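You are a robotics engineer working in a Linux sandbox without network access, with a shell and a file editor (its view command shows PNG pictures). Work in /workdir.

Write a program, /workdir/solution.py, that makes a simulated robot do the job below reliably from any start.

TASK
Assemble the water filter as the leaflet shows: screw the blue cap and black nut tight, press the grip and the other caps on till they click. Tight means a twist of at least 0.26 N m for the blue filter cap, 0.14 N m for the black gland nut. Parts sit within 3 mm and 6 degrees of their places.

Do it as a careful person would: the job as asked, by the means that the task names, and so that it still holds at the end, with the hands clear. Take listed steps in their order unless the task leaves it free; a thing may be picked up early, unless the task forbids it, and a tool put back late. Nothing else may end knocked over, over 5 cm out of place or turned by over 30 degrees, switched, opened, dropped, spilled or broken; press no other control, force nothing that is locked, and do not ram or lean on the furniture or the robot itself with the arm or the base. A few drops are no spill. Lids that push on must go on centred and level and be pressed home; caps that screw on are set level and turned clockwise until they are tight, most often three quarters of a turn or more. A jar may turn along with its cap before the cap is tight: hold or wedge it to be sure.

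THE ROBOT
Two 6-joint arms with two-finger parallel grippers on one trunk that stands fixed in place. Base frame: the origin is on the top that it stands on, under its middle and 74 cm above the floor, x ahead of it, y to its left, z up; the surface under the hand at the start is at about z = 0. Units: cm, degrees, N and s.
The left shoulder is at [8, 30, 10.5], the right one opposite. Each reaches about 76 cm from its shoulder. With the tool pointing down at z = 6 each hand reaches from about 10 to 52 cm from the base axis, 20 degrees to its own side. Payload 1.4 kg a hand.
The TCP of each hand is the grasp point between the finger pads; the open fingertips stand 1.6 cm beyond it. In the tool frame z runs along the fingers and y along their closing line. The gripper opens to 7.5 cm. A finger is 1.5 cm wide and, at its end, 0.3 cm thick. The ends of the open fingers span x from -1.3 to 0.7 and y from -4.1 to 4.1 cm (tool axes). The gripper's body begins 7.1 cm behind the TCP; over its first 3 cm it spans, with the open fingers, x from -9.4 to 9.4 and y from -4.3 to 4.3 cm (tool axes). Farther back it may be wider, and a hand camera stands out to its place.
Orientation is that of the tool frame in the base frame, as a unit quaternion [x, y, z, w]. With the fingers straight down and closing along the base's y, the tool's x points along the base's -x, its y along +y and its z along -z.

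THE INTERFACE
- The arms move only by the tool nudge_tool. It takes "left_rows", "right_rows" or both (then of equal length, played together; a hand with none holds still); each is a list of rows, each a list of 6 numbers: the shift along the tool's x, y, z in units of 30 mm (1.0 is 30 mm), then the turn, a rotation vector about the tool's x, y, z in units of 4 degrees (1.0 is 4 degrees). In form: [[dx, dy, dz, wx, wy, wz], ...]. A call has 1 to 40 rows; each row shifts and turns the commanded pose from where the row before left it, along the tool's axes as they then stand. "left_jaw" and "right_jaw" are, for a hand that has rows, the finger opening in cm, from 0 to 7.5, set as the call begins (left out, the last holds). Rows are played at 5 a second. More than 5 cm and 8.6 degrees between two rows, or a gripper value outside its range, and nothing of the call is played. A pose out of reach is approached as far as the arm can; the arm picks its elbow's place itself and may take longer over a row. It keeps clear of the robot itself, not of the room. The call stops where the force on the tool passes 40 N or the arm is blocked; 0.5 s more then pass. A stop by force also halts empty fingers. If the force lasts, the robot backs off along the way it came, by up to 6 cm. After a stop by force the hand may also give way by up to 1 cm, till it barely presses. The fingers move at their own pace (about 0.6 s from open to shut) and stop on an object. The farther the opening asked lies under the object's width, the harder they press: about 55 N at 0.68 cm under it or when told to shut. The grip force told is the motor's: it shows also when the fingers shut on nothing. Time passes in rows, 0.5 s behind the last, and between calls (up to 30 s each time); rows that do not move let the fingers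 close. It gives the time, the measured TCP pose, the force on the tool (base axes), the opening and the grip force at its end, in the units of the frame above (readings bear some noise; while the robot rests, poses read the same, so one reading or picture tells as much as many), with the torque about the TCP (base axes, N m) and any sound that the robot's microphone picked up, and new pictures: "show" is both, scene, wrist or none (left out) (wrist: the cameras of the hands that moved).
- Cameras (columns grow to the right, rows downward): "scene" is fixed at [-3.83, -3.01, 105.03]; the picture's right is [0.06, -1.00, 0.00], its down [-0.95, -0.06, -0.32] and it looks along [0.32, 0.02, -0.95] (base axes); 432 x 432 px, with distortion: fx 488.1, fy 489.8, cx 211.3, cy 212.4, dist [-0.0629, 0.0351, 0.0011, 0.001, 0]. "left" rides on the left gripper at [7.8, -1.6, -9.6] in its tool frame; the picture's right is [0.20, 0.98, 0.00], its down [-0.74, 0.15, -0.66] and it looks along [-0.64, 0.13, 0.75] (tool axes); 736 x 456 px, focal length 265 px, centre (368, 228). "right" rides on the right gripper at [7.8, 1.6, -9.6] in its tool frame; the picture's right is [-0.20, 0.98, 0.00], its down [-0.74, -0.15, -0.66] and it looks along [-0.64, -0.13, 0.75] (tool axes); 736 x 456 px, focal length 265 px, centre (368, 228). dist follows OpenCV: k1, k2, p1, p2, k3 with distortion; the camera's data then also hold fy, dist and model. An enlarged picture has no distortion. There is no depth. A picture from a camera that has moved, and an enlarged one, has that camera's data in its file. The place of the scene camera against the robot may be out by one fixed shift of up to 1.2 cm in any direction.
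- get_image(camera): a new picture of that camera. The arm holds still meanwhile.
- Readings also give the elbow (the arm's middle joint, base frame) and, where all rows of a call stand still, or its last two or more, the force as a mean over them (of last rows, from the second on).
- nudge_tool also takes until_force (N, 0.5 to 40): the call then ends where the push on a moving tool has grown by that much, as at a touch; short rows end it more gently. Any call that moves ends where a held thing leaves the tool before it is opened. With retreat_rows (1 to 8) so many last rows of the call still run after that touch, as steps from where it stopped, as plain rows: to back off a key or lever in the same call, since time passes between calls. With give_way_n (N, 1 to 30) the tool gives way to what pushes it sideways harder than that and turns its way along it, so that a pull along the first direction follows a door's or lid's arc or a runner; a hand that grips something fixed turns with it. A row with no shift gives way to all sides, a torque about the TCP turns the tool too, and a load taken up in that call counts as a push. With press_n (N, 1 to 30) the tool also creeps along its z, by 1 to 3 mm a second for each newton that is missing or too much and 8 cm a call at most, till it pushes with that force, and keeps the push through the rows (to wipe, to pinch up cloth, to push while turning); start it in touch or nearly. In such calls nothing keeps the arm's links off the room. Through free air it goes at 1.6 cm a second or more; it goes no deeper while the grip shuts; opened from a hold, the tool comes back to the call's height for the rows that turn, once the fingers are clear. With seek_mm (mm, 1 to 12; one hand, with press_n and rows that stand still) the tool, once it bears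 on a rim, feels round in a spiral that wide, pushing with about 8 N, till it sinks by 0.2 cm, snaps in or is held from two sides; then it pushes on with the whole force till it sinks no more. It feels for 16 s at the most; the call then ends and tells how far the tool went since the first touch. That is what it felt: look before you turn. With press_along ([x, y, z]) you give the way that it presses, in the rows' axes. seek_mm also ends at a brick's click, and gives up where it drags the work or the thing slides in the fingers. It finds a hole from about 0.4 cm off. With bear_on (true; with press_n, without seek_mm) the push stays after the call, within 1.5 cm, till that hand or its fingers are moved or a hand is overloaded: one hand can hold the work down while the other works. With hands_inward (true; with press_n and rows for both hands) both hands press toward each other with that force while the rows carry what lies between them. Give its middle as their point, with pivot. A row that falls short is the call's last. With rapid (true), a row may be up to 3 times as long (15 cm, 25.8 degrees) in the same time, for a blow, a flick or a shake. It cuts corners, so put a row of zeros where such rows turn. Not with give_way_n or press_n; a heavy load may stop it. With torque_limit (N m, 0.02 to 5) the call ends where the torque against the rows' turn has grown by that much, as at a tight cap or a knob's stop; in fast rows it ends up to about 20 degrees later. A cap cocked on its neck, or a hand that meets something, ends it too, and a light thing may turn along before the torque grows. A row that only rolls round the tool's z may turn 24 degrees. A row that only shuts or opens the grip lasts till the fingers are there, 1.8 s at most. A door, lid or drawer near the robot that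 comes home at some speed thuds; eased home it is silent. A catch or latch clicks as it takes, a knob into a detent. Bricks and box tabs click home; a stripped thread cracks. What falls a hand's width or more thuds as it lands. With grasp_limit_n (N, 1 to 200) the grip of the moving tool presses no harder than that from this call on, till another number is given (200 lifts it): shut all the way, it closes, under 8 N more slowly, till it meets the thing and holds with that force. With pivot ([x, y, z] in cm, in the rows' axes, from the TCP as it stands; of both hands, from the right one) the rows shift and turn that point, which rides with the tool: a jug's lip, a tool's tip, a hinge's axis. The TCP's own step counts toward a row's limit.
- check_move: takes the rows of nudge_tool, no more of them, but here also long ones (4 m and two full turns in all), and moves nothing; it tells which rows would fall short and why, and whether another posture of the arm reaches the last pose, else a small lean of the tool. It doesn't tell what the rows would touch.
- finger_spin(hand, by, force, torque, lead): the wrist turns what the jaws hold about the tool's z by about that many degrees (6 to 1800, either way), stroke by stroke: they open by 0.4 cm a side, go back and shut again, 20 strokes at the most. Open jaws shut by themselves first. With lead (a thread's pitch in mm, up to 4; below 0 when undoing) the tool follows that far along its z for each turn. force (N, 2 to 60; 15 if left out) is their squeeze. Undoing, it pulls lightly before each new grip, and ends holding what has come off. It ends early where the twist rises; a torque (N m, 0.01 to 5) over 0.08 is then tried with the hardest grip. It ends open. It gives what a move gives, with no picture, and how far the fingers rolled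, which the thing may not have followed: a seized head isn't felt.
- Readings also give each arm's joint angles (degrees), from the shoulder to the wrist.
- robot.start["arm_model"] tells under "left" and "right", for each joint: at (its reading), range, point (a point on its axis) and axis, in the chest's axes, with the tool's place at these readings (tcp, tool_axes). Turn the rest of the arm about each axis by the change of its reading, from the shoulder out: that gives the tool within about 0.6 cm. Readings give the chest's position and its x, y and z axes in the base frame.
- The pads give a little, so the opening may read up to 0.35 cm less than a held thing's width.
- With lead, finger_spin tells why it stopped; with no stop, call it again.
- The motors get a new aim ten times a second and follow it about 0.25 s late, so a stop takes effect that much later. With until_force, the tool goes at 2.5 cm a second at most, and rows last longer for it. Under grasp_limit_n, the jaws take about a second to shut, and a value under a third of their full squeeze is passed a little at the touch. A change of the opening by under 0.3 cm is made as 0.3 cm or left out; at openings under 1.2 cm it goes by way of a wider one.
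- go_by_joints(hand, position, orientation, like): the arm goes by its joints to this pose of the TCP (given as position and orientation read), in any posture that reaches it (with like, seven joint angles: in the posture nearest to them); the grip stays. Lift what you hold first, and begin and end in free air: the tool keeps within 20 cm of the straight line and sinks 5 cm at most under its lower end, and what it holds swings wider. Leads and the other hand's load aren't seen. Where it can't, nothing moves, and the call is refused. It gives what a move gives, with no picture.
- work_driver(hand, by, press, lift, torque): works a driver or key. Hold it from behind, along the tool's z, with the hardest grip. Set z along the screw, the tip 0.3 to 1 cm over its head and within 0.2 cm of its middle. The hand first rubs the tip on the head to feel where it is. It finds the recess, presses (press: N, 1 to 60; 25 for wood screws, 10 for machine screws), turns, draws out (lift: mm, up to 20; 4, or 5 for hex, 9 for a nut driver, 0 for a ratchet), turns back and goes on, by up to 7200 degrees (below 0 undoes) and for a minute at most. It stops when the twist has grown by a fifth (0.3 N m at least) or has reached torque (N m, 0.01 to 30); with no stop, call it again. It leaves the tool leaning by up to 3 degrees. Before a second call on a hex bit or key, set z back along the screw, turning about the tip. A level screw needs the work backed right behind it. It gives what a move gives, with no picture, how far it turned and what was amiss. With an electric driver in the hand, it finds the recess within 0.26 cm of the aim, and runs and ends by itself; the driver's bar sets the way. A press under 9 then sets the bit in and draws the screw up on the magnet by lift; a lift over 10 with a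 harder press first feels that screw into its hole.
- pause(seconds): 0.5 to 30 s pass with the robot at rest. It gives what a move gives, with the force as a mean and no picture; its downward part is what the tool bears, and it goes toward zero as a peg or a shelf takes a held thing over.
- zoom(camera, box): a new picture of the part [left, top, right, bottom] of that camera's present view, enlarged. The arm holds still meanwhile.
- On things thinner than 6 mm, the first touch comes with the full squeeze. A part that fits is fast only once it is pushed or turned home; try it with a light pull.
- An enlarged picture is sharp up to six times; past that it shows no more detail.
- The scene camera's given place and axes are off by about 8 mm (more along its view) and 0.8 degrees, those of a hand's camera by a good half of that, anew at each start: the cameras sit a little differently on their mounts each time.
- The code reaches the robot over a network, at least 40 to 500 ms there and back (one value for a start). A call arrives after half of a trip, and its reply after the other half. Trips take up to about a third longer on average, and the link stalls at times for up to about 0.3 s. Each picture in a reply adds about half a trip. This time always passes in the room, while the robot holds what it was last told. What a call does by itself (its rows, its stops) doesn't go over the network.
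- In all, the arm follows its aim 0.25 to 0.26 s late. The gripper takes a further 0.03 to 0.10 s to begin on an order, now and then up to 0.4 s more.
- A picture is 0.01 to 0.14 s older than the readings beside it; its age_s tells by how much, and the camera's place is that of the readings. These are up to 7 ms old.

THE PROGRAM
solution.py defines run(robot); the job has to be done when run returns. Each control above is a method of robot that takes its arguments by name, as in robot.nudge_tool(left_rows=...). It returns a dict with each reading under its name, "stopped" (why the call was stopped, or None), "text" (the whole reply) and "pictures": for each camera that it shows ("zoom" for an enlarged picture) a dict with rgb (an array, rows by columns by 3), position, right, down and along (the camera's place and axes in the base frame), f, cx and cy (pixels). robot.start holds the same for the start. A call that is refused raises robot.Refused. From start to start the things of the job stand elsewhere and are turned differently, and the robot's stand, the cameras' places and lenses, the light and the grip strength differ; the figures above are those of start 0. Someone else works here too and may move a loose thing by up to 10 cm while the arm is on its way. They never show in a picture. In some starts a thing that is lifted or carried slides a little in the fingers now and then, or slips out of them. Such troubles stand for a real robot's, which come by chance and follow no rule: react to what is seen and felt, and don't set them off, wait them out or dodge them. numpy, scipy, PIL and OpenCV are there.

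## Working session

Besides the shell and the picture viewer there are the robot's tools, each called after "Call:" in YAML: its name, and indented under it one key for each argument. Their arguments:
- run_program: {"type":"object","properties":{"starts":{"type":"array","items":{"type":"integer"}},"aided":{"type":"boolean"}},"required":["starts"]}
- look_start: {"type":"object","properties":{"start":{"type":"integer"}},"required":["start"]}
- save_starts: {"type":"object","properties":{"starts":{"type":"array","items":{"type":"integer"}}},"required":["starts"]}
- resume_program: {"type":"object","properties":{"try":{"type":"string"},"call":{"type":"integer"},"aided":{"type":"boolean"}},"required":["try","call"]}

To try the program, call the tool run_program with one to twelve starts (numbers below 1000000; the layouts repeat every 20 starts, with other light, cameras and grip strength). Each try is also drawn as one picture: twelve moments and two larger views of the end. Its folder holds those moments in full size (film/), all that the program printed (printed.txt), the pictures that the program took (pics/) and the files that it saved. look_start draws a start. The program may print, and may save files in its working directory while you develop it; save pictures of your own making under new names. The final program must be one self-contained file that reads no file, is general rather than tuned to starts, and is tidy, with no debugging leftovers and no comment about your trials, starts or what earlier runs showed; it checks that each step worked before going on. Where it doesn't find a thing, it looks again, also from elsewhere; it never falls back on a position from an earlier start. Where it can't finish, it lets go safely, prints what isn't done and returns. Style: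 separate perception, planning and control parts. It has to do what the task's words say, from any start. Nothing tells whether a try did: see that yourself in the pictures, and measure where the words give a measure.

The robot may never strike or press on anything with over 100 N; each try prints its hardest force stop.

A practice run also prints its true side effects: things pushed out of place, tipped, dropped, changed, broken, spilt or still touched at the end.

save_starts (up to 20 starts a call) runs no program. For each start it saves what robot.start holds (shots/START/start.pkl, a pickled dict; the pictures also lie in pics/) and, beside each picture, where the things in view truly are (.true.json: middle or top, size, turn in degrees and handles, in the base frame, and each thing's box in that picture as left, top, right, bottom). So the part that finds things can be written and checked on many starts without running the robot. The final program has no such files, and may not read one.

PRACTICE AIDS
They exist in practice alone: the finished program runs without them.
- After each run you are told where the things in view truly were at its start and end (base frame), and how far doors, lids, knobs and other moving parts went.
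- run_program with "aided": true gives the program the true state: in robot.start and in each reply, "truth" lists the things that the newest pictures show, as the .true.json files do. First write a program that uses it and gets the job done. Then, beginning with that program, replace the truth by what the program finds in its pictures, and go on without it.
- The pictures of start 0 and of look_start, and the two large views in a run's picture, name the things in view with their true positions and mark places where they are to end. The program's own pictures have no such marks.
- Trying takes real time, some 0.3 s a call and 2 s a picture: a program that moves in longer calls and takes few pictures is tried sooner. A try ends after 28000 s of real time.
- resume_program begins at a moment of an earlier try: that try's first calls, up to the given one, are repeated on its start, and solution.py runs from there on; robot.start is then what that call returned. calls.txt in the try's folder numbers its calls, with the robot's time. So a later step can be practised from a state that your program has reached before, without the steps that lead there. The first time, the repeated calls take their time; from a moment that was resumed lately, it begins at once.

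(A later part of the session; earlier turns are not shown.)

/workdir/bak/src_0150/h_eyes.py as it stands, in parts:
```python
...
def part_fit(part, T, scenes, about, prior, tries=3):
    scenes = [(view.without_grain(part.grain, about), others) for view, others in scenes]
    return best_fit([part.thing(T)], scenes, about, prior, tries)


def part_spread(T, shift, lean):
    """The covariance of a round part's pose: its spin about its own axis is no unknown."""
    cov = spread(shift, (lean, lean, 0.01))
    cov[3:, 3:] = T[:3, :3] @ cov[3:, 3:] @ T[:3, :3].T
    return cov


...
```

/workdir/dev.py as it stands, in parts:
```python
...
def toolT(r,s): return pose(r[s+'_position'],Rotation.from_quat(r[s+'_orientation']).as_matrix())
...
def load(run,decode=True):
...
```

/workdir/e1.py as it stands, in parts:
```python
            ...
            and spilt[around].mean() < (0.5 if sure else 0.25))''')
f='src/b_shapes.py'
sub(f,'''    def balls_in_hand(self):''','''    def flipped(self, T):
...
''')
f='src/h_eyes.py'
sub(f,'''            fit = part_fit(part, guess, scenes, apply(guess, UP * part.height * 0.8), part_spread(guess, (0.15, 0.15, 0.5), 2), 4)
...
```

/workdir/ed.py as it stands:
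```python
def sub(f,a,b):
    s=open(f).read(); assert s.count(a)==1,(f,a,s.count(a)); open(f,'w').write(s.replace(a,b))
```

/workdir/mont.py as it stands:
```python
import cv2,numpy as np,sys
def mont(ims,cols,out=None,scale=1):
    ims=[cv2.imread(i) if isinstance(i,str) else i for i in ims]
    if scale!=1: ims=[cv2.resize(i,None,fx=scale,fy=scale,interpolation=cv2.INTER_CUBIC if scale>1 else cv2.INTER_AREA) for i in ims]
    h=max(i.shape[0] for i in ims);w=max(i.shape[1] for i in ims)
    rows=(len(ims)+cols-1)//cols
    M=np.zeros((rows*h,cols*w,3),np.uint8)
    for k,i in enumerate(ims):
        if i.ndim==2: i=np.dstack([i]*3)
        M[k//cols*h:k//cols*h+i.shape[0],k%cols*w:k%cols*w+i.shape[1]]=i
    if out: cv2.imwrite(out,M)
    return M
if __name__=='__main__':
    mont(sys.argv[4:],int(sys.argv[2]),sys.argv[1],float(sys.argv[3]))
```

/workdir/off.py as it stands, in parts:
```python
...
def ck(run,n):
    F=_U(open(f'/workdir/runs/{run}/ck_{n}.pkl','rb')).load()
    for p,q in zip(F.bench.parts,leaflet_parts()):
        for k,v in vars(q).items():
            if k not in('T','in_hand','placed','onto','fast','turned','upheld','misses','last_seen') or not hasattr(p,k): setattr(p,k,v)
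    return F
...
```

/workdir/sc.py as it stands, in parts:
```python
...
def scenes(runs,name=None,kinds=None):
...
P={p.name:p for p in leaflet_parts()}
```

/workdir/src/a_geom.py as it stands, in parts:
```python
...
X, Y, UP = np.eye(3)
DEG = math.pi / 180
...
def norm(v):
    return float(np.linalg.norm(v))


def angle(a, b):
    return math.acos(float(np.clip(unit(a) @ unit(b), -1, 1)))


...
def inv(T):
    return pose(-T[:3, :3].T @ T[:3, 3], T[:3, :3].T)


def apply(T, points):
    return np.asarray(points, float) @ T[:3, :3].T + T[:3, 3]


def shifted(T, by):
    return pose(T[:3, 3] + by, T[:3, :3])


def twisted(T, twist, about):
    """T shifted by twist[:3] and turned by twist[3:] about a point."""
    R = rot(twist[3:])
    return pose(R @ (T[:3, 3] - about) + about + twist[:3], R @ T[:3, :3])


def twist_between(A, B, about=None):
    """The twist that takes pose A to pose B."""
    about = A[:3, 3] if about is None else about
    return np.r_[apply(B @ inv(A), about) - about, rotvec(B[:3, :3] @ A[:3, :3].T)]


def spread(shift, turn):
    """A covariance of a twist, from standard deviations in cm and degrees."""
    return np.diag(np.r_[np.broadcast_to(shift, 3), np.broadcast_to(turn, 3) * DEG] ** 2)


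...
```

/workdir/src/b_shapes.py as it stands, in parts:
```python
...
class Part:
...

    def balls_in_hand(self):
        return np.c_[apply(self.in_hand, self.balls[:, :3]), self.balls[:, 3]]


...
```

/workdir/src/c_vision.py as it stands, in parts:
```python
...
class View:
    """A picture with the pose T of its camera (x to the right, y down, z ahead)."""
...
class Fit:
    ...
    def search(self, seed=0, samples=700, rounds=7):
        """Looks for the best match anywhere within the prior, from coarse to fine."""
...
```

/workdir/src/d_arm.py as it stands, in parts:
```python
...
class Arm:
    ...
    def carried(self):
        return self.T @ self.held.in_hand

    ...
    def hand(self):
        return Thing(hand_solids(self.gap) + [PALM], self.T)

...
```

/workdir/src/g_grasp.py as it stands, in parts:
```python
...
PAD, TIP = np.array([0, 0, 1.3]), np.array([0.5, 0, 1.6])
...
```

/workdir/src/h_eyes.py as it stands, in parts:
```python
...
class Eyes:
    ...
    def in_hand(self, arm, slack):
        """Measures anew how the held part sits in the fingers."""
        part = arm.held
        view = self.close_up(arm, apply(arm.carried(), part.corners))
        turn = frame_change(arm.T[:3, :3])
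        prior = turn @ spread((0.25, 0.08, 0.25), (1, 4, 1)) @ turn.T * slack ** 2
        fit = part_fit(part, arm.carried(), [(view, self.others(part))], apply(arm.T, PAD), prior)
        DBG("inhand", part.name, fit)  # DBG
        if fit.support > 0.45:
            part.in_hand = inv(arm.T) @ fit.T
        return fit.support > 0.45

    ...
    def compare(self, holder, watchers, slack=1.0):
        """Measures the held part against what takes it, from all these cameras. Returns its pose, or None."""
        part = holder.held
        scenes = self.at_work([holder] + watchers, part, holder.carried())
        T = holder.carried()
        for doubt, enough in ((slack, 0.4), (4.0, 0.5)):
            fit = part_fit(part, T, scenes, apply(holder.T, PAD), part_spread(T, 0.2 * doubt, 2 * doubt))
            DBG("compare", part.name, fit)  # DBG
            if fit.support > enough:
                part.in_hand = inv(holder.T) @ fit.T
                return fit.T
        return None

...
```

```bash
cd /workdir && awk '/SAVE orange cap/,/SAVE strainer/' runs/024_start310/dbg.txt | grep -v "settle\|square\|locate\|looks" | cut -c1-170
```

```text
[217 419s 27m] SAVE orange cap
[217 419s 27m] PLAN orange cap right -145.0 -2.08
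[222 438s 28m]     examine orange cap [-0. -0. -0.] [-0.03 -0.05 -0.21] sup 0.24 61 sc 0.1
[222 438s 28m]    made out [ 18.36 -30.94   1.08] 84.16
[222 438s 28m] TROUBLE the orange cap isn't seen where it was
[224 438s 28m]     examine orange cap [-0.  0.  0.] [ 0.09 -0.03  0.  ] sup 0.7 178 sc 0.91
[224 438s 28m]    made out [ 19.48 -37.57   0.95] 179.91
[224 438s 28m] FOUND orange cap [ 19.48 -37.57   0.95] 179.91
[224 438s 28m] PLAN orange cap right -140.0 -1.36
[227 459s 29m]     examine orange cap [-0.   -0.01 -0.11] [ 0.52 -0.62  0.  ] sup 0.73 186 sc 0.98
[227 459s 29m]    made out [ 19.38 -37.52   0.83] 179.19
[230 469s 29m] gripped 1.85 49.8 [ 2.1 -2.6  3.1]
[232 471s 29m]     inhand orange cap [0.04 0.04 0.1 ] [-0.48  0.54  0.  ] sup 0.76 218 sc 0.71
[232 471s 29m] lifted 1.85 50.2 [-0.05 -0.02 -0.16 -0.    0.01  0.  ]
[232 471s 29m] SET DOWN [ -2.5  -26.     2.75] 110.0 90.0
[235 480s 30m]     inhand orange cap [-0.   -0.   -0.01] [-0.2   0.31 -0.12] sup 0.76 221 sc 0.72
[238 486s 30m] lower 3.03 short 0.12 None [-0.8  0.7  2.3]
[240 489s 30m] PLAN orange cap right 55.0 2.65
[244 498s 31m]     examine orange cap [ 0.  0. -0.] [-0.    0.01 -0.01] sup 0.84 174 sc 1.02
[244 498s 31m]    made out [ -1.95 -25.78   2.49] 89.83
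[246 504s 31m]     refit orange cap [0.07 0.1  0.  ] [-0.02  0.03  0.28] sup 0.82 224 sc 0.97
[249 511s 31m] gripped 1.85 50.0 [ 0.7 -0.9  0.7]
[251 513s 31m]     inhand orange cap [0.03 0.05 0.12] [ 0.27 -0.33 -0.04] sup 0.7 121 sc 0.95
[251 513s 31m] lifted 1.85 50.3 [ 0.09 -0.02 -0.1  -0.    0.01  0.  ]
[255 528s 32m] watcher [-1.81 23.52  6.43] own [-0.97 -0.24]
[259 532s 32m]     compare orange cap [-0.01 -0.35 -0.01] [-2.15 -1.03  0.01] sup 0.66 118 sc 0.88
[259 532s 32m] line_up [ 0.01 -0.5   0.04] [-2.03 -0.91  0.  ]
[263 537s 33m]     compare orange cap [-0.01 -0.01  0.03] [ 0.35 -1.05  0.01] sup 0.59 105 sc 0.82
[263 537s 33m] line_up [-0.01 -0.03  0.  ] [ 0.08 -1.05  0.  ]
[264 542s 33m] lower 15.5 short 0.52 None [-0.7 -0.8  4.9]
[270 547s 34m]     compare orange cap [ 0.04 -0.08  0.01] [-0.12  0.18  0.  ] sup 0.6 107 sc 0.84
[270 547s 34m] line_up [-0.1  -0.09  0.03] [-0.07  0.51  0.  ]
[274 552s 34m]     compare orange cap [-0.01 -0.02 -0.04] [-1.21  0.83  0.  ] sup 0.62 105 sc 0.86
[274 552s 34m] line_up [-0.07 -0.16  0.05] [-1.04  0.74  0.  ]
[278 558s 34m]     compare orange cap [ 0.03 -0.01  0.01] [ 0.54 -0.29  0.  ] sup 0.61 105 sc 0.83
[278 558s 34m] line_up [-0.    0.07 -0.01] [ 0.38 -0.28  0.  ]
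[279 563s 34m] lower 15.5 short 0.56 None [-1.1  0.1  5.8]
[285 568s 35m]     compare orange cap [-0.02 -0.09  0.02] [-0.61 -0.17  0.01] sup 0.62 102 sc 0.85
[285 568s 35m] line_up [-0.07 -0.06 -0.09] [-0.85  0.4   0.  ]
[289 574s 35m]     compare orange cap [ 0.02 -0.09 -0.03] [-0.31 -0.34 -0.  ] sup 0.6 101 sc 0.86
[289 574s 35m] line_up [-0.08  0.03  0.08] [-0.36 -0.37  0.  ]
[290 579s 35m] lower 15.5 short 0.58 None [-1.1  0.7  5.3]
[296 584s 36m]     compare orange cap [-0.02  0.57  0.04] [2.7  1.18 0.  ] sup 0.72 132 sc 1.0
[296 584s 36m] line_up [-0.09  0.59 -0.01] [ 2.64  1.21 -0.  ]
[300 589s 36m]     compare orange cap [ 0.02 -0.33  0.04] [-0.86 -0.94  0.01] sup 0.6 104 sc 0.86
[300 589s 36m] line_up [-0.16 -0.41 -0.04] [-0.88 -0.44  0.  ]
[304 595s 37m]     compare orange cap [ 0.02 -0.15 -0.02] [-0.87  0.2  -0.  ] sup 0.61 104 sc 0.86
[304 595s 37m] line_up [ 0.04 -0.11  0.06] [-0.82 -0.06  0.  ]
[305 600s 37m] lower 15.5 short 0.53 None [-0.2 -1.3  5.1]
[307 602s 37m] TROUBLE the orange cap won't go in
[310 604s 37m] watcher [-1.66 23.45  6.44] own [-0.98 -0.2 ]
[314 609s 38m]     compare orange cap [-0.   -0.05  0.02] [ 0.    0.03 -0.  ] sup 0.63 106 sc 0.8
[314 609s 38m] line_up [-0.1  -0.09 -0.08] [-0.09  0.26  0.  ]
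[318 615s 38m]     compare orange cap [ 0.01 -0.1  -0.03] [0.39 0.42 0.  ] sup 0.54 90 sc 0.87
[318 615s 38m] line_up [0.02 0.05 0.09] [ 0.71  0.15 -0.  ]
[319 620s 38m] lower 15.5 short 0.53 None [-2.  -0.7  3.2]
[325 624s 39m]     compare orange cap [-0.02  0.18  0.03] [ 0.44 -0.54  0.  ] sup 0.64 108 sc 0.9
[325 624s 39m] line_up [-0.14  0.15  0.07] [ 0.21 -0.49  0.  ]
[329 630s 39m]     compare orange cap [-0.06  0.01 -0.02] [-0.66  0.19  0.  ] sup 0.59 100 sc 0.81
[329 630s 39m] line_up [-0.03 -0.02 -0.02] [-0.55  0.39  0.  ]
[330 635s 39m] lower 15.5 short 0.52 None [-1.9  0.3  4.4]
[336 640s 40m]     compare orange cap [ 0.03 -0.1   0.01] [ 0.12 -0.24  0.  ] sup 0.59 98 sc 0.82
[336 640s 40m] line_up [-0.06 -0.17 -0.08] [-0.1   0.13  0.  ]
[340 646s 40m]     compare orange cap [-0.06  0.02 -0.06] [-1.03  0.58  0.  ] sup 0.58 96 sc 0.88
[340 646s 40m] line_up [-0.03 -0.    0.09] [-0.88  0.53  0.  ]
[341 651s 40m] lower 15.5 short 0.5 None [-1.5 -1.3  4.3]
[347 656s 41m]     compare orange cap [0.01 0.06 0.05] [ 0.64 -0.37 -0.  ] sup 0.59 99 sc 0.83
[347 656s 41m] line_up [-0.07 -0.01  0.03] [ 0.62 -0.19  0.  ]
[348 660s 41m] lower 15.5 short 0.58 None [-1.1 -0.2  5.8]
[350 663s 41m] TROUBLE the orange cap won't go in
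[350 663s 41m] SET DOWN [ -2.5 -26.    2.6] 10.0 0.0
[353 668s 42m]     inhand orange cap [-0.13  0.52 -0.03] [ 2.07  1.71 -0.94] sup 0.69 114 sc 0.91
[356 675s 42m] lower 1.58 short 0.14 None [0.2 0.9 1.6]
[358 678s 42m] PLAN orange cap right 20.0 4.86
[362 686s 42m]     examine orange cap [-0.   -0.   -0.01] [ 0.02 -0.38 -0.  ] sup 0.89 211 sc 1.22
[362 686s 42m]    made out [ -2.95 -25.55   2.44] 0.38
[364 692s 43m]     refit orange cap [-0.02 -0.06 -0.01] [-0.   -0.06 -0.  ] sup 0.88 264 sc 1.05
[368 700s 43m] gripped 1.85 50.0 [ 2.4 -1.   1.2]
[370 702s 43m]     inhand orange cap [-0.05 -0.01 -0.04] [-0.36  0.52 -0.01] sup 0.89 190 sc 0.92
[370 702s 43m] lifted 1.85 49.6 [-0.07 -0.05  0.06  0.01 -0.01 -0.  ]
[375 719s 44m] watcher [ 5.22 28.59  8.57] own [-1.   -0.04]
[379 722s 44m]     compare orange cap [-0.13 -0.01  0.08] [ 0.23  0.28 -0.  ] sup 0.9 172 sc 0.82
[379 722s 44m] line_up [-0.19  0.05  0.15] [ 0.07  0.23 -0.  ]
[383 727s 45m]     compare orange cap [-0.07  0.11 -0.02] [-0.03  0.01  0.  ] sup 0.91 182 sc 0.89
[383 727s 45m] line_up [-0.03  0.15  0.  ] [ 0.13  0.13 -0.  ]
[387 732s 45m]     compare orange cap [-0.01  0.01 -0.02] [ 0.12 -0.14 -0.  ] sup 0.88 176 sc 0.87
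[387 732s 45m] line_up [ 0.08  0.03 -0.07] [ 0.17 -0.18  0.  ]
[388 736s 45m] lower 15.5 short 0.13 None [-0.8  0.   0.4]
[390 736s 45m]     compare orange cap [ 0.03 -0.04  0.04] [-0.19  0.15  0.  ] sup 0.89 189 sc 0.86
[390 736s 45m] entered (array([ 0.06, -0.04,  0.17]), array([-0.02,  0.16,  0.  ]))
[392 741s 46m] lower 14.87 short 0.03 None [2.1 2.4 2.7]
[393 742s 46m] press 0.3 0.18 [1.7 1.2 6. ] None
[394 743s 46m] press 0.6 0.25 [ 0.5  1.5 11.1] None
[395 744s 46m]   ! nudge_tool {'heard': 'snap'}
[395 744s 46m] press 0.9 0.39 [-0.6 -0.3 17.6] None
[400 748s 46m]     inspect orange cap [ 0.   -0.02 -0.13] [ 0.33 -0.36 -0.  ] sup 0.92 306 sc 1.01
[400 748s 46m] seated orange cap (array([ 0.01, -5.61, 14.64]), array([ 0.33, -0.36,  0.  ]))
[400 748s 46m] SAVE strainer
```

```bash
cd /workdir && awk '/SAVE piston/,/SAVE black nut/' runs/024_start304/dbg.txt | grep -v "settle\|square\|locate\|looks" | cut -c1-170; echo; awk '/SAVE blue cap/,/SAVE fasten/' runs/024_start304/dbg.txt | grep -v "settle\|square" | head -24| cut -c1-170; for s in 302 304 308 309 310 311 312 313 314 318 319; do echo $s $(grep "SAVE" runs/024_start$s/dbg.txt | awk '{print $2 substr($5,1,3)}' | tr '\n' ' '); done
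```

```text
[346 690s 39m] SAVE piston
[346 690s 39m] PLAN piston right 35.0 4.92
[350 695s 39m]     refit piston [0.09 0.06 0.03] [ 0.2 -0.5  0. ] sup 0.94 150 sc 0.91
[352 698s 39m]     refit piston [-0.03 -0.02  0.  ] [ 0.04 -0.01  0.  ] sup 0.94 147 sc 0.94
[357 708s 40m] gripped 0.89 51.0 [-1.6 -1.2 -0.2]
[359 709s 40m]     inhand piston [ 0.03  0.05 -0.21] [-1.78  2.62 -0.03] sup 0.58 101 sc 0.51
[359 709s 40m] lifted 0.89 51.1 [ 0.28  0.02  0.22 -0.    0.06  0.  ]
[363 718s 40m] watcher [-2.68 23.03  9.21] own [-0.99  0.11]
[367 722s 41m]     compare piston [-0.25  0.17 -0.93] [0.39 0.65 0.03] sup 0.73 243 sc 0.89
[367 722s 41m] line_up [ 0.62  0.7  -0.25] [ 1.71 -1.64  0.  ]
[371 729s 42m]     compare piston [ 0.12  0.17 -0.14] [0.16 0.26 0.  ] sup 0.79 273 sc 0.88
[371 729s 42m] line_up [ 0.32  0.22 -0.22] [ 0.26 -0.01  0.  ]
[375 735s 43m]     compare piston [ 0.16 -0.02 -0.17] [-0.18  0.23  0.  ] sup 0.74 258 sc 0.87
[375 735s 43m] line_up [-0.2  -0.18 -0.35] [-0.37  1.08  0.  ]
[379 742s 43m]     compare piston [-0.15 -0.1  -0.  ] [-0.21  0.12  0.  ] sup 0.75 260 sc 0.88
[379 742s 43m] line_up [-0.99 -1.02 -0.26] [-1.65  1.54  0.  ]
[383 749s 44m]     compare piston [-0.01 -0.1  -0.01] [-0.14  0.04  0.  ] sup 0.78 273 sc 0.84
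[383 749s 44m] line_up [-0.12 -0.17 -0.12] [-0.43  0.38  0.  ]
[387 755s 44m]     compare piston [0.02 0.   0.02] [-0.11  0.16  0.  ] sup 0.78 275 sc 0.86
[387 755s 44m] line_up [ 0.01 -0.04  0.04] [ 0.05  0.03 -0.  ]
[388 760s 44m] lower 10.3 short 0.13 None [1.3 1.8 2.1]
[390 760s 45m]     compare piston [-0.02 -0.02 -0.01] [-0.04 -0.09  0.  ] sup 0.87 258 sc 0.91
[390 760s 45m] entered (array([ 0.04, -0.01,  0.1 ]), array([-0.03, -0.02,  0.  ]))
[392 768s 45m] lower 4.8 short 0.17 None [0.1 1.7 5. ]
[396 771s 45m]     inspect piston [0.04 0.01 0.01] [ 1.61 -5.32 -0.  ] sup 0.95 167 sc 1.06
[396 771s 45m] seated piston (array([0.04, 1.81, 4.81]), array([ 1.61, -5.32,  0.  ]))
[400 777s 46m]     inspect piston [-0.01  0.    0.51] [ 1.65 -4.1  -0.01] sup 0.67 61 sc 0.68
[400 777s 46m] seated piston (array([-0.01,  1.8 ,  5.31]), array([ 1.65, -4.1 ,  0.  ]))
[403 782s 46m]     inspect piston [0.03 0.01 0.02] [ 1.44 -5.37  0.  ] sup 0.97 84 sc 1.4
[403 782s 46m] seated piston (array([0.03, 1.81, 4.82]), array([ 1.44, -5.37,  0.  ]))
[403 782s 46m] TROUBLE the piston doesn't sit in its place
[406 789s 46m]     inspect piston [ 0.04 -0.02  0.02] [ 1.36 -5.39 -0.  ] sup 1.0 95 sc 1.43
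[406 789s 46m] seated piston (array([0.04, 1.78, 4.82]), array([ 1.36, -5.39,  0.  ]))
[409 796s 46m]     inspect piston [ 0.03 -0.   -0.14] [ 1.92 -5.5   0.  ] sup 0.94 101 sc 1.27
[409 796s 46m] seated piston (array([0.03, 1.8 , 4.66]), array([ 1.92, -5.5 ,  0.  ]))
[412 801s 47m]     inspect piston [0.   0.   0.12] [ 1.77 -5.1  -0.  ] sup 0.97 98 sc 1.25
[412 801s 47m] seated piston (array([0.  , 1.8 , 4.92]), array([ 1.77, -5.1 ,  0.  ]))
[412 801s 47m] SAVE black nut

[131 227s 13m] SAVE blue cap
[131 227s 13m] PLAN blue cap right 20.0 5.82
[134 236s 13m]     locate right [ 0.08 -0.05 -0.03] [-0.26 -0.29 -0.11] sup 0.93 275 sc 1.21
[135 236s 13m]     examine blue cap [-0.   -0.02  0.01] [-0.01  0.01  0.01] sup 0.65 157 sc 0.8
[135 236s 13m]    made out [-13.53 -29.55   2.77] 137.82
[135 236s 13m]    looks 0.0 0.09
[135 236s 13m] TROUBLE the blue cap isn't seen where it was
[136 236s 13m]     locate right [-0.    0.   -0.02] [ 0.01 -0.04 -0.01] sup 0.91 277 sc 1.21
[137 236s 13m]     examine blue cap [-0.02 -0.04  0.03] [-0.03  0.01 -0.  ] sup 0.76 162 sc 1.0
[137 236s 13m]    made out [-15.09 -21.96   3.11] 0.03
[137 236s 13m]    looks 0.72 0.0
[137 236s 13m] FOUND blue cap [-15.09 -21.96   3.11] 0.03
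[137 236s 13m] PLAN blue cap right 20.0 5.29
[140 252s 14m]     locate right [-0.13  0.05 -0.06] [ 0.22 -0.12  0.16] sup 0.9 227 sc 1.27
[141 252s 14m]     examine blue cap [-0.03  0.05  0.05] [-0.09  0.21  0.  ] sup 0.87 197 sc 1.11
[141 252s 14m]    made out [-15.06 -22.15   3.14] 0.23
[141 252s 14m]    looks 0.95 0.0
[145 263s 14m] gripped 5.77 50.8 [-0.8 -1.3 -0.4]
[147 265s 14m]     inhand blue cap [-0.08  0.15  0.03] [-1.8  -1.08 -0.01] sup 0.76 261 sc 0.9
[147 265s 14m] lifted 5.77 50.6 [ 0.22  0.04 -0.09  0.01 -0.04 -0.  ]
[149 272s 15m]     locate right [ 0.05 -0.    0.02] [-0.09  0.    0.15] sup 0.88 704 sc 1.07
[151 276s 15m]     locate left [ 0.19  0.03 -0.01] [0.03 0.06 0.24] sup 0.92 349 sc 1.17
[151 276s 15m] watcher [-9.78 20.46  9.04] own [-0.92 -0.38]
[155 280s 15m]     compare blue cap [0.   0.11 0.  ] [-0.91  2.43 -0.01] sup 0.74 398 sc 0.94
302 45scar 88scar 120sgas 160sblu 203sfas 329sora 377sstr 428syel 488sval 519spis 559sbla 623sfas 744sred
304 76scar 130scar 182sgas 227sblu 298sfas 462sora 529sstr 591syel 654sval 690spis 801sbla 885sfas 1050sred
308 69scar 139scar 190sgas 238sblu 293sfas 440sora 504sstr 558syel 611sval 652spis 705sbla 775sfas 913sred
309 49scar 85scar 124sgas 199sblu 244sfas 384sora 436sstr 485syel 534sval 563spis 620sbla 685sfas 826sred
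310 56scar 108scar 152sgas 207sblu 275sfas 419sora 748sstr 802syel 862sval 902spis 962sbla 1030sfas 1166sred
311 57scar 96scar 127sgas 205sblu 247sfas 382sora 430sstr 475syel 560sval 587spis 628sbla 682sfas 816sred
312 63scar 112scar 161sgas 199sblu 259sfas 393sora 452sstr 506syel 574sval 608spis 654sbla 712sfas 862sred
313 67scar 120scar 163sgas 283sblu 344sfas 504sora 577sstr 632syel 710sval 747spis 805sbla 873sfas 1035sred
314 48scar 91scar 128sgas 177sblu 216sfas 346sora 391sstr 442syel 492sval 523spis 575sbla 635sfas 764sred
318 56scar 97scar 137sgas 176sblu 230sfas 365sora 418sstr 473syel 533sval 567spis 612sbla 691sfas 816sred
319 42scar 86scar 127sgas 226sblu 270sfas 407sora 461sstr 508syel 561sval 596spis 640sbla 694sfas 839sred
```

```bash
cd /workdir && d=runs/024_start310/dbg; grep -n "square\|locate" runs/024_start310/dbg.txt | awk -F'[][ ]' '$2>252 && $2<306' | cut -c1-140; python mont.py v/a.jpg 3 0.7 $d/0258_square0.jpg $d/0259_compare0.jpg $d/0259_compare1.jpg $d/0295_square0.jpg $d/0296_compare0.jpg $d/0296_compare1.jpg
```

```text
270:[253 523s 32m]     locate right [0.01 0.01 0.01] [-0.02  0.12 -0.06] sup 0.89 263 sc 1.08
271:[255 528s 32m]     locate left [-0.03  0.06 -0.01] [-0.14  0.   -0.07] sup 0.91 562 sc 1.14
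275:[258 532s 32m]     square right [ 0.02 -0.13  0.04] [-0.01 -0.   -0.11] sup 0.73 385 sc 0.85
276:[259 532s 32m]     square left [-0.03 -0.02 -0.02] [ 0.04 -0.29 -0.06] sup 0.74 773 sc 0.99
281:[262 537s 33m]     square right [ 0.02 -0.11  0.04] [ 0.04 -0.06 -0.09] sup 0.72 406 sc 0.88
282:[263 537s 33m]     square left [-0.04 -0.01 -0.01] [ 0.03 -0.27 -0.07] sup 0.74 765 sc 1.0
288:[269 547s 33m]     square right [-0.03 -0.08  0.02] [-0.09  0.02  0.03] sup 0.72 419 sc 0.89
289:[270 547s 34m]     square left [-0.04 -0.01 -0.01] [ 0.02 -0.28 -0.08] sup 0.76 783 sc 0.98
294:[273 552s 34m]     square right [-0.01 -0.14  0.03] [-0.01 -0.03 -0.2 ] sup 0.7 406 sc 0.88
295:[274 552s 34m]     square left [-0.04 -0.01 -0.01] [ 0.01 -0.27 -0.07] sup 0.74 774 sc 1.01
300:[277 558s 34m]     square right [-0.05 -0.04  0.05] [-0.   -0.02  0.04] sup 0.7 387 sc 0.86
301:[278 558s 34m]     square left [-0.07 -0.02  0.  ] [ 0.03 -0.28 -0.09] sup 0.75 770 sc 0.99
307:[284 568s 35m]     square right [-0.01 -0.05  0.02] [-0.02  0.11 -0.02] sup 0.69 410 sc 0.87
308:[285 568s 35m]     square left [-0.04 -0.03  0.  ] [-0.01 -0.2  -0.08] sup 0.73 750 sc 0.99
313:[288 574s 35m]     square right [-0.04 -0.01  0.05] [0.01 0.06 0.02] sup 0.74 414 sc 0.88
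314:[289 574s 35m]     square left [-0.04 -0.02  0.  ] [-0.04 -0.15 -0.06] sup 0.74 783 sc 0.96
320:[295 584s 36m]     square right [-0.07 -0.03  0.02] [0.03 0.06 0.03] sup 0.71 403 sc 0.87
321:[296 584s 36m]     square left [-0.08  0.13  0.16] [ 0.06 -0.06  0.  ] sup 0.68 672 sc 1.01
326:[299 589s 36m]     square right [-0.04 -0.04  0.02] [-0.05  0.01  0.03] sup 0.67 392 sc 0.85
327:[300 589s 36m]     square left [-0.08 -0.01  0.01] [-0.02 -0.23 -0.02] sup 0.73 757 sc 0.98
332:[303 595s 37m]     square right [-0.05 -0.04  0.02] [0.03 0.   0.02] sup 0.74 405 sc 0.88
333:[304 595s 37m]     square left [-0.07 -0.01  0.02] [-0.02 -0.23 -0.02] sup 0.73 771 sc 1.01
```

View /workdir/v/a.jpg

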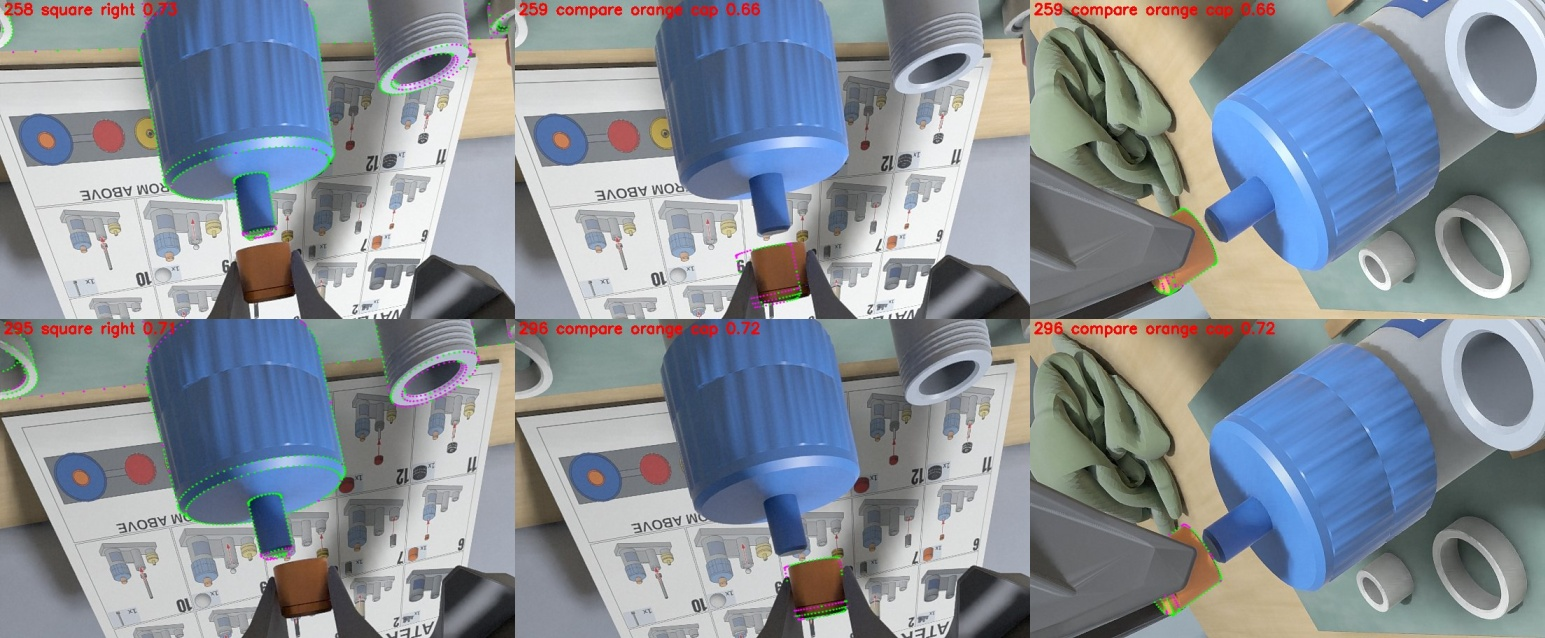

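```bash
cd /workdir && export OMP_NUM_THREADS=1 OPENBLAS_NUM_THREADS=1 && cat sc.py off.py; cat > t24.py <<'EOF'
from sc import *
import off, collections
from src.g_grasp import PAD
GA={}; out=collections.defaultdict(list)
for run,n,kind,nm,T,S in scenes('024_*',None,('compare',)):
    if run not in GA:
        cks=glob.glob(f'runs/{run}/ck_*.pkl'); L=load(run,False)
        GA[run]=({a.side:a.mount for a in off.ck(run,int(cks[0].split('_')[-1][:-4])).arms},[kw.get('camera') for _,kw,_ in L])
    side=GA[run][1][n-len(S)+1]; v=S[0][0]; hand=v.T@inv(GA[run][0][side]); p=P[nm]
    ih=inv(hand)@T; held=apply(ih,UP*p.grip_at)
    out[nm].append((held[1] if not p.wall else abs(held[1])-(p.radius-p.wall/2), math.degrees(math.asin(ih[1,2])), int(run[-3:]), n))
for nm,a in out.items():
    a=np.array(a); print(nm,len(a),'y med',np.median(a[:,0]).round(3),'abs pct',np.percentile(abs(a[:,0]),[50,80,95,100]).round(2),'tilt',np.percentile(abs(a[:,1]),[50,80,95,100]).round(1),[(int(r),int(n),round(y,2)) for y,t,r,n in a if abs(y)>.2][:8])
EOF
timeout 500 python t24.py
```

```text
from dev import *
import glob,src.a_geom as G
def mk(t):
    out=[]
    for n,d in t[0]:
        o=getattr(G,n).__new__(getattr(G,n)); o.__dict__.update(d); out.append(o)
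    return Thing(out,t[1])
def scenes(runs,name=None,kinds=None):
    for run in sorted(glob.glob('/workdir/runs/'+runs)):
        try: f=open(run+'/scenes.stream','rb')
        except OSError: continue
        while True:
            try: n,kind,nm,T,S=pickle.load(f)
            except Exception: break
            if (name is None or nm==name) and (kinds is None or kind in kinds):
                yield run.split('/')[-1],n,kind,nm,T,[(View(dict(rgb=cv2.imdecode(j,1),f=fl,cx=c[0]+.5,cy=c[1]+.5),VT),[mk(t) for t in o]) for j,fl,c,VT,o in S]
def crop(view,thing,others,size=380,overlay=True):
    pts=np.vstack([apply(thing.T,s.balls(0.)[:,:3]) for s in thing.solids]); p=view.project(pts); c=(p.min(0)+p.max(0))/2; r=(p.max(0)-p.min(0)).max()*.62
    k=size/(2*r); M=np.array([[k,0,size/2-k*c[0]],[0,k,size/2-k*c[1]]])
    im=cv2.warpAffine((255*(view.rgb[:,:,::-1]/255.)**.7).astype(np.uint8),M,(size,size),flags=cv2.INTER_CUBIC)
    o=Outline(view,[thing],others,np.zeros(3),6.0)
    if len(o) and overlay:
        for q,m,cl in zip(o.pixels@M[:,:2].T+M[:,2],*o.measure(1.0)): cv2.circle(im,(int(q[0]*16),int(q[1]*16)),14,(0,255,0) if abs(m)<1.2 and cl>.15 else (255,0,255),-1,cv2.LINE_AA,4)
    return im
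P={p.name:p for p in leaflet_parts()}
# offline access to checkpoints with the current dev build
import sys,os,types,pickle,time
import numpy as np
import solution as S
from solution import *
from solution import _U
from dev import load,toolT
from mont import mont
S.LOG=lambda *a:None; S.DBG=lambda *a:None
def ck(run,n):
    F=_U(open(f'/workdir/runs/{run}/ck_{n}.pkl','rb')).load()
    for p,q in zip(F.bench.parts,leaflet_parts()):
        for k,v in vars(q).items():
            if k not in('T','in_hand','placed','onto','fast','turned','upheld','misses','last_seen') or not hasattr(p,k): setattr(p,k,v)
    return F
def row_poses(T,rows):
    out=[]
    for r in rows:
        T=T@pose(np.array(r[:3])*3,rot(np.array(r[3:])*4*DEG)); out.append(T)
    return np.array(out)
def last_pose(L,i,s):
    while s+'_position' not in L[i][2]: i-=1
    return toolT(L[i][2],s)
def trace(F,L,i,things,gap=None):
    n,kw,r=L[i]
    for s in('left','right'):
        if s+'_rows' in kw:
            a=F.rig.arms[s]; Ts=row_poses(last_pose(L,i-1,s),kw[s+'_rows']); q=a.chain.solve(Ts)[0]
            c=clearance(a.balls(q,gap or r[s+'_finger_gap']),things)
            print(i,s,'gap',r[s+'_finger_gap'],'min',c.min().round(2),c.round(1)); return a.true_poses(q)
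cartridge 40 y med -0.012 abs pct [0.02 0.03 0.04 0.04] tilt [0.5 0.7 0.8 0.9] []
carbon core 34 y med -0.009 abs pct [0.01 0.02 0.03 0.04] tilt [0.1 0.2 0.3 0.3] []
gasket 42 y med -0.025 abs pct [0.02 0.04 0.05 0.06] tilt [1.1 2.2 2.3 3.5] []
blue cap 41 y med -0.009 abs pct [0.01 0.03 0.03 0.04] tilt [0.1 0.2 0.6 0.7] []
orange cap 60 y med -0.025 abs pct [0.03 0.47 0.59 0.65] tilt [0.3 2.4 3.3 3.9] [(310, 259, np.float64(-0.47)), (310, 263, np.float64(-0.46)), (310, 270, np.float64(-0.5)), (310, 274, np.float64(-0.58)), (310, 278, np.float64(-0.49)), (310, 285, np.float64(-0.59)), (310, 289, np.float64(-0.64)), (310, 300, np.float64(-0.44))]
strainer 34 y med -0.024 abs pct [0.03 0.04 0.04 0.05] tilt [0.2 0.6 0.9 1.3] []
yellow cap 36 y med 0.004 abs pct [0.01 0.02 0.03 0.04] tilt [0.2 0.3 0.5 0.6] []
piston 46 y med -0.002 abs pct [0.01 0.03 0.07 0.08] tilt [0.1 0.2 0.5 1.7] []
black nut 58 y med -0.009 abs pct [0.01 0.03 0.03 0.08] tilt [0.2 0.4 0.7 0.8] []
red grip 41 y med -0.016 abs pct [0.02 0.03 0.03 0.03] tilt [1.  1.8 2.6 2.7] []
```

```bash
cd /workdir && export OMP_NUM_THREADS=1 OPENBLAS_NUM_THREADS=1 && python - <<'EOF'
from ed import sub
sub('src/b_shapes.py','''    def balls_in_hand(self):''','''    def centred(self, in_hand):
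        """Its pose in the tool frame, slid along the fingers' closing line to where the pads must be holding it."""
        y = apply(in_hand, UP * self.grip_at)[1]
        return shifted(in_hand, Y * ((math.copysign(self.radius - self.wall / 2, y) if self.wall else 0) - y))

    def balls_in_hand(self):''')
sub('src/h_eyes.py','''        T = holder.carried()
        for doubt, enough in ((slack, 0.4), (4.0, 0.5)):
            fit = part_fit(part, T, scenes, apply(holder.T, PAD), part_spread(T, 0.2 * doubt, 2 * doubt))
''','''        hand = scenes[0][0].T @ inv(holder.mount)
        T = hand @ part.centred(inv(hand) @ holder.carried())
        for doubt, enough in ((slack, 0.4), (4.0, 0.5)):
            prior = part_spread(T, (0.2 * doubt, 0.04, 0.2 * doubt), 2 * doubt)
            prior[:3, :3] = hand[:3, :3] @ prior[:3, :3] @ hand[:3, :3].T
            fit = part_fit(part, T, scenes, apply(hand, PAD), prior)
''')
sub('src/h_eyes.py','''        prior = turn @ spread((0.25, 0.08, 0.25), (1, 4, 1)) @ turn.T * slack ** 2
        fit = part_fit(part, arm.carried(), [(view''','''        prior = turn @ spread((0.25, 0.05, 0.25), (1, 4, 1)) @ turn.T * slack ** 2
        fit = part_fit(part, arm.T @ part.centred(part.in_hand), [(view''')
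EOF
cat > t25.py <<'EOF'
from sc import *
import off, collections
from src.g_grasp import PAD
GA={}; out=collections.defaultdict(list); rng=np.random.default_rng(0)
for j,(run,n,kind,nm,T,S) in enumerate(scenes('024_*',None,('compare',))):
    if j%2!=int(sys.argv[1]): continue
    if run not in GA:
        cks=glob.glob(f'runs/{run}/ck_*.pkl'); L=load(run,False); F=off.ck(run,int(cks[0].split('_')[-1][:-4]))
        GA[run]=({a.side:a.mount for a in F.arms},[kw.get('camera') for _,kw,_ in L],{a.side:a.gains for a in F.arms})
    S=[(View(dict(rgb=v.rgb,f=v.f,cx=v.centre[0]+.5,cy=v.centre[1]+.5),v.T,GA[run][2][GA[run][1][n-len(S)+1+k]]),o) for k,(v,o) in enumerate(S)]
    side=GA[run][1][n-len(S)+1]; v=S[0][0]; hand=v.T@inv(GA[run][0][side]); p=P[nm]
    T0=twisted(T,np.r_[rng.normal(size=3)*.12,rng.normal(size=2)*1.2*DEG,0],apply(hand,PAD))
    T0=hand@p.centred(inv(hand)@T0); doubt=1.
    prior=part_spread(T0,(.2*doubt,.04,.2*doubt),2*doubt); prior[:3,:3]=hand[:3,:3]@prior[:3,:3]@hand[:3,:3].T
    fit=part_fit(p,T0,S,apply(hand,PAD),prior)
    held=apply(inv(hand)@fit.T,UP*p.grip_at)
    out[nm].append((norm(fit.T[:3,3]-T[:3,3]),angle(fit.T[:3,2],T[:3,2])/DEG,fit.support,held[1] if not p.wall else abs(held[1])-(p.radius-p.wall/2),int(run[-3:]),n))
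for nm,a in out.items():
    a=np.array(a); print(nm,len(a),'d',np.percentile(a[:,0],[50,90,100]).round(2),'ang',np.percentile(a[:,1],[50,90,100]).round(1),'sup',np.percentile(a[:,2],[0,50]).round(2),'y',abs(a[:,3]).max().round(2),[(int(r),int(n),float(round(d,2)),float(round(s,2))) for d,t,s,y,r,n in a if d>.1][:8])
EOF
(timeout 500 python t25.py 0 > v/o0.txt 2>&1 &  timeout 500 python t25.py 1 > v/o1.txt 2>&1; wait); cut -c1-300 v/o0.txt v/o1.txt
```

```text
Traceback (most recent call last):
  File "/workdir/t25.py", line 6, in <module>
    if j%2!=int(sys.argv[1]): continue
                ^^^
NameError: name 'sys' is not defined. Did you forget to import 'sys'?
Traceback (most recent call last):
  File "/workdir/t25.py", line 6, in <module>
    if j%2!=int(sys.argv[1]): continue
                ^^^
NameError: name 'sys' is not defined. Did you forget to import 'sys'?
```

```bash
cd /workdir && export OMP_NUM_THREADS=1 OPENBLAS_NUM_THREADS=1 && sed -i 's/import off, collections/import off, collections, sys/' t25.py && (timeout 500 python t25.py 0 > v/o0.txt 2>&1 &  timeout 500 python t25.py 1 > v/o1.txt 2>&1; wait); cut -c1-300 v/o0.txt v/o1.txt
```

```text
cartridge 21 d [0.   0.   0.03] ang [0.  0.1 0.3] sup [0.78 0.83] y 0.04 []
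carbon core 17 d [0.   0.   0.03] ang [0. 0. 0.] sup [0.87 0.94] y 0.03 []
gasket 21 d [0.01 0.02 0.04] ang [0.  0.3 0.6] sup [0.55 0.68] y 0.05 []
blue cap 21 d [0.   0.01 0.12] ang [0.  0.1 2.1] sup [0.56 0.7 ] y 0.03 [(308, 166, 0.12, 0.74)]
orange cap 28 d [0.01 0.62 0.68] ang [0.1 1.8 2.6] sup [0.57 0.77] y 0.04 [(310, 263, 0.5, 0.67), (310, 274, 0.65, 0.69), (310, 285, 0.62, 0.62), (310, 304, 0.6, 0.63), (310, 318, 0.64, 0.62), (310, 329, 0.61, 0.66), (310, 340, 0.68, 0.65)]
strainer 17 d [0.02 0.03 0.12] ang [0.5 1.4 2.5] sup [0.77 0.86] y 0.05 [(304, 295, 0.12, 0.77)]
yellow cap 19 d [0.   0.02 0.02] ang [0.  0.2 0.9] sup [0.7  0.77] y 0.03 []
piston 23 d [0.   0.03 0.06] ang [0.  0.2 3.2] sup [0.38 0.77] y 0.06 []
black nut 30 d [0.   0.03 0.08] ang [0.  0.2 0.8] sup [0.6  0.88] y 0.03 []
red grip 19 d [0.   0.03 0.07] ang [0.1 0.4 1. ] sup [0.58 0.82] y 0.03 []
cartridge 19 d [0.   0.01 0.02] ang [0.  0.2 0.5] sup [0.54 0.84] y 0.04 []
carbon core 17 d [0.   0.02 0.11] ang [0.  0.1 0.1] sup [0.83 0.94] y 0.03 [(302, 90, 0.11, 0.85)]
gasket 21 d [0.   0.01 0.03] ang [0.  0.2 0.4] sup [0.59 0.67] y 0.05 []
blue cap 20 d [0.   0.05 0.11] ang [0.  0.9 2.2] sup [0.59 0.69] y 0.04 [(308, 162, 0.11, 0.73)]
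orange cap 32 d [0.   0.57 0.7 ] ang [0.1 2.1 3.1] sup [0.6  0.81] y 0.04 [(310, 259, 0.48, 0.65), (310, 270, 0.55, 0.68), (310, 278, 0.54, 0.63), (310, 289, 0.7, 0.6), (310, 300, 0.45, 0.64), (310, 314, 0.57, 0.62), (310, 325, 0.48, 0.63), (310, 336, 0.58, 0.66)]
strainer 17 d [0.03 0.06 0.21] ang [0.5 1.2 2.9] sup [0.65 0.81] y 0.04 [(302, 273, 0.21, 0.65)]
yellow cap 17 d [0.   0.01 0.01] ang [0.  0.1 0.1] sup [0.71 0.8 ] y 0.03 []
piston 23 d [0.   0.01 0.13] ang [0.  0.1 0.2] sup [0.7  0.78] y 0.06 [(311, 393, 0.13, 0.7)]
black nut 28 d [0.   0.01 0.07] ang [0.  0.1 0.6] sup [0.71 0.86] y 0.03 []
red grip 22 d [0.   0.02 0.05] ang [0.1 0.3 1. ] sup [0.63 0.8 ] y 0.03 []
```

```bash
cd /workdir && export OMP_NUM_THREADS=1 OPENBLAS_NUM_THREADS=1 && cat > t26.py <<'EOF'
from dev import *
import glob,re
for d in sorted(glob.glob('runs/02[34]_*')):
    L=load(d[5:],False); cur=[]; part=None
    for l in open(d+'/dbg.txt'):
        m=re.search(r'PLAN (.*) (left|right) (\S+)',l)
        if m: part,lean=m.group(1),float(m.group(3))
        m=re.search(r'^\[(\d+) .*\] press ',l)
        if m: cur.append(int(m.group(1))); continue
        if cur and 'heard' not in l:
            side='left' if 'left_rows' in L[cur[0]][1] else 'right'
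            k=cur[0]-1
            while side+'_position' not in L[k][2]: k-=1
            A=toolT(L[k][2],side); o=[]
            for n in cur:
                t=twist_between(A,toolT(L[n][2],side)); o.append(f'{norm(t[:2]):.1f}/{norm(t[3:])/DEG:.1f}'+('*' if L[n][2].get('heard') else ''))
            if len(cur)>3: print(d[-3:],part,lean,' '.join(o))
            cur=[]
EOF
python t26.py
```

```text
200 red grip 45.0 0.1/0.7 0.2/1.2 0.2/1.9 0.4/2.5 0.5/3.1 0.5/3.5 0.6/3.9 0.8/4.7 1.1/5.8 1.3/6.8 1.6/7.8 1.8/8.4 1.9/8.9 2.0/9.2
200 red grip 45.0 0.0/0.3 0.1/0.5 0.1/0.9 0.1/1.3 0.2/2.0 0.3/2.3*
207 red grip 25.0 0.1/0.7 0.1/1.0 0.2/1.2 0.2/1.5 0.1/1.8*
217 red grip 40.0 0.1/0.3 0.1/0.6 0.1/1.1 0.2/1.3 0.2/1.7 0.2/2.1 0.2/2.2 0.2/2.4*
t61 red grip 20.0 0.1/0.7 0.1/1.1 0.1/1.2 0.1/1.7*
302 red grip 35.0 0.0/0.2 0.1/0.6 0.2/1.1 0.4/1.8*
304 red grip 40.0 0.1/0.3 0.1/0.7 0.1/1.0 0.2/1.5 0.2/1.6 0.3/1.8 0.2/2.1*
306 orange cap 60.0 0.1/0.2 0.2/0.3 0.3/0.9 0.4/1.8 0.6/2.7 0.7/3.5 0.9/4.2 1.0/5.0 1.0/5.2 1.1/5.6 1.3/6.4 1.4/7.2 1.5/8.1 1.7/8.9
308 red grip 20.0 0.1/0.3 0.1/0.6 0.2/1.1 0.2/1.2*
309 gasket 15.0 0.0/0.2 0.1/0.4 0.1/0.3 0.1/0.4 0.1/0.6 0.1/0.7
309 red grip 25.0 0.2/0.5 0.2/0.9 0.2/1.3 0.2/1.4 0.1/1.8*
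310 red grip 35.0 0.2/0.3 0.2/0.8 0.2/1.1 0.2/1.3*
311 gasket 15.0 0.0/0.0 0.1/0.1 0.0/0.1 0.1/0.1 0.1/0.3
311 red grip 30.0 0.1/0.8 0.2/1.1 0.2/1.3 0.2/1.6 0.2/1.9 0.3/2.1*
312 red grip 25.0 0.1/0.1 0.2/0.5 0.2/0.7 0.2/1.1 0.3/1.3 0.2/1.7*
313 gasket 15.0 0.1/0.2 0.1/0.3 0.1/0.3 0.0/0.0 0.0/0.0 0.0/0.3 0.1/0.5
313 red grip 25.0 0.1/0.5 0.1/0.8 0.1/1.2 0.1/1.4 0.1/1.7*
314 red grip 25.0 0.1/0.3 0.1/0.4 0.1/0.8 0.1/1.0*
318 red grip 40.0 0.1/0.6 0.2/1.1 0.2/1.1 0.3/1.7 0.3/1.8 0.3/2.2 0.4/2.5 0.4/2.8*
319 gasket 20.0 0.0/0.2 0.1/0.4 0.1/0.4 0.1/0.4 0.1/0.2 0.1/0.5 0.1/0.6
319 red grip 25.0 0.1/0.3 0.1/0.5 0.2/0.8 0.2/1.2 0.2/1.5*
```

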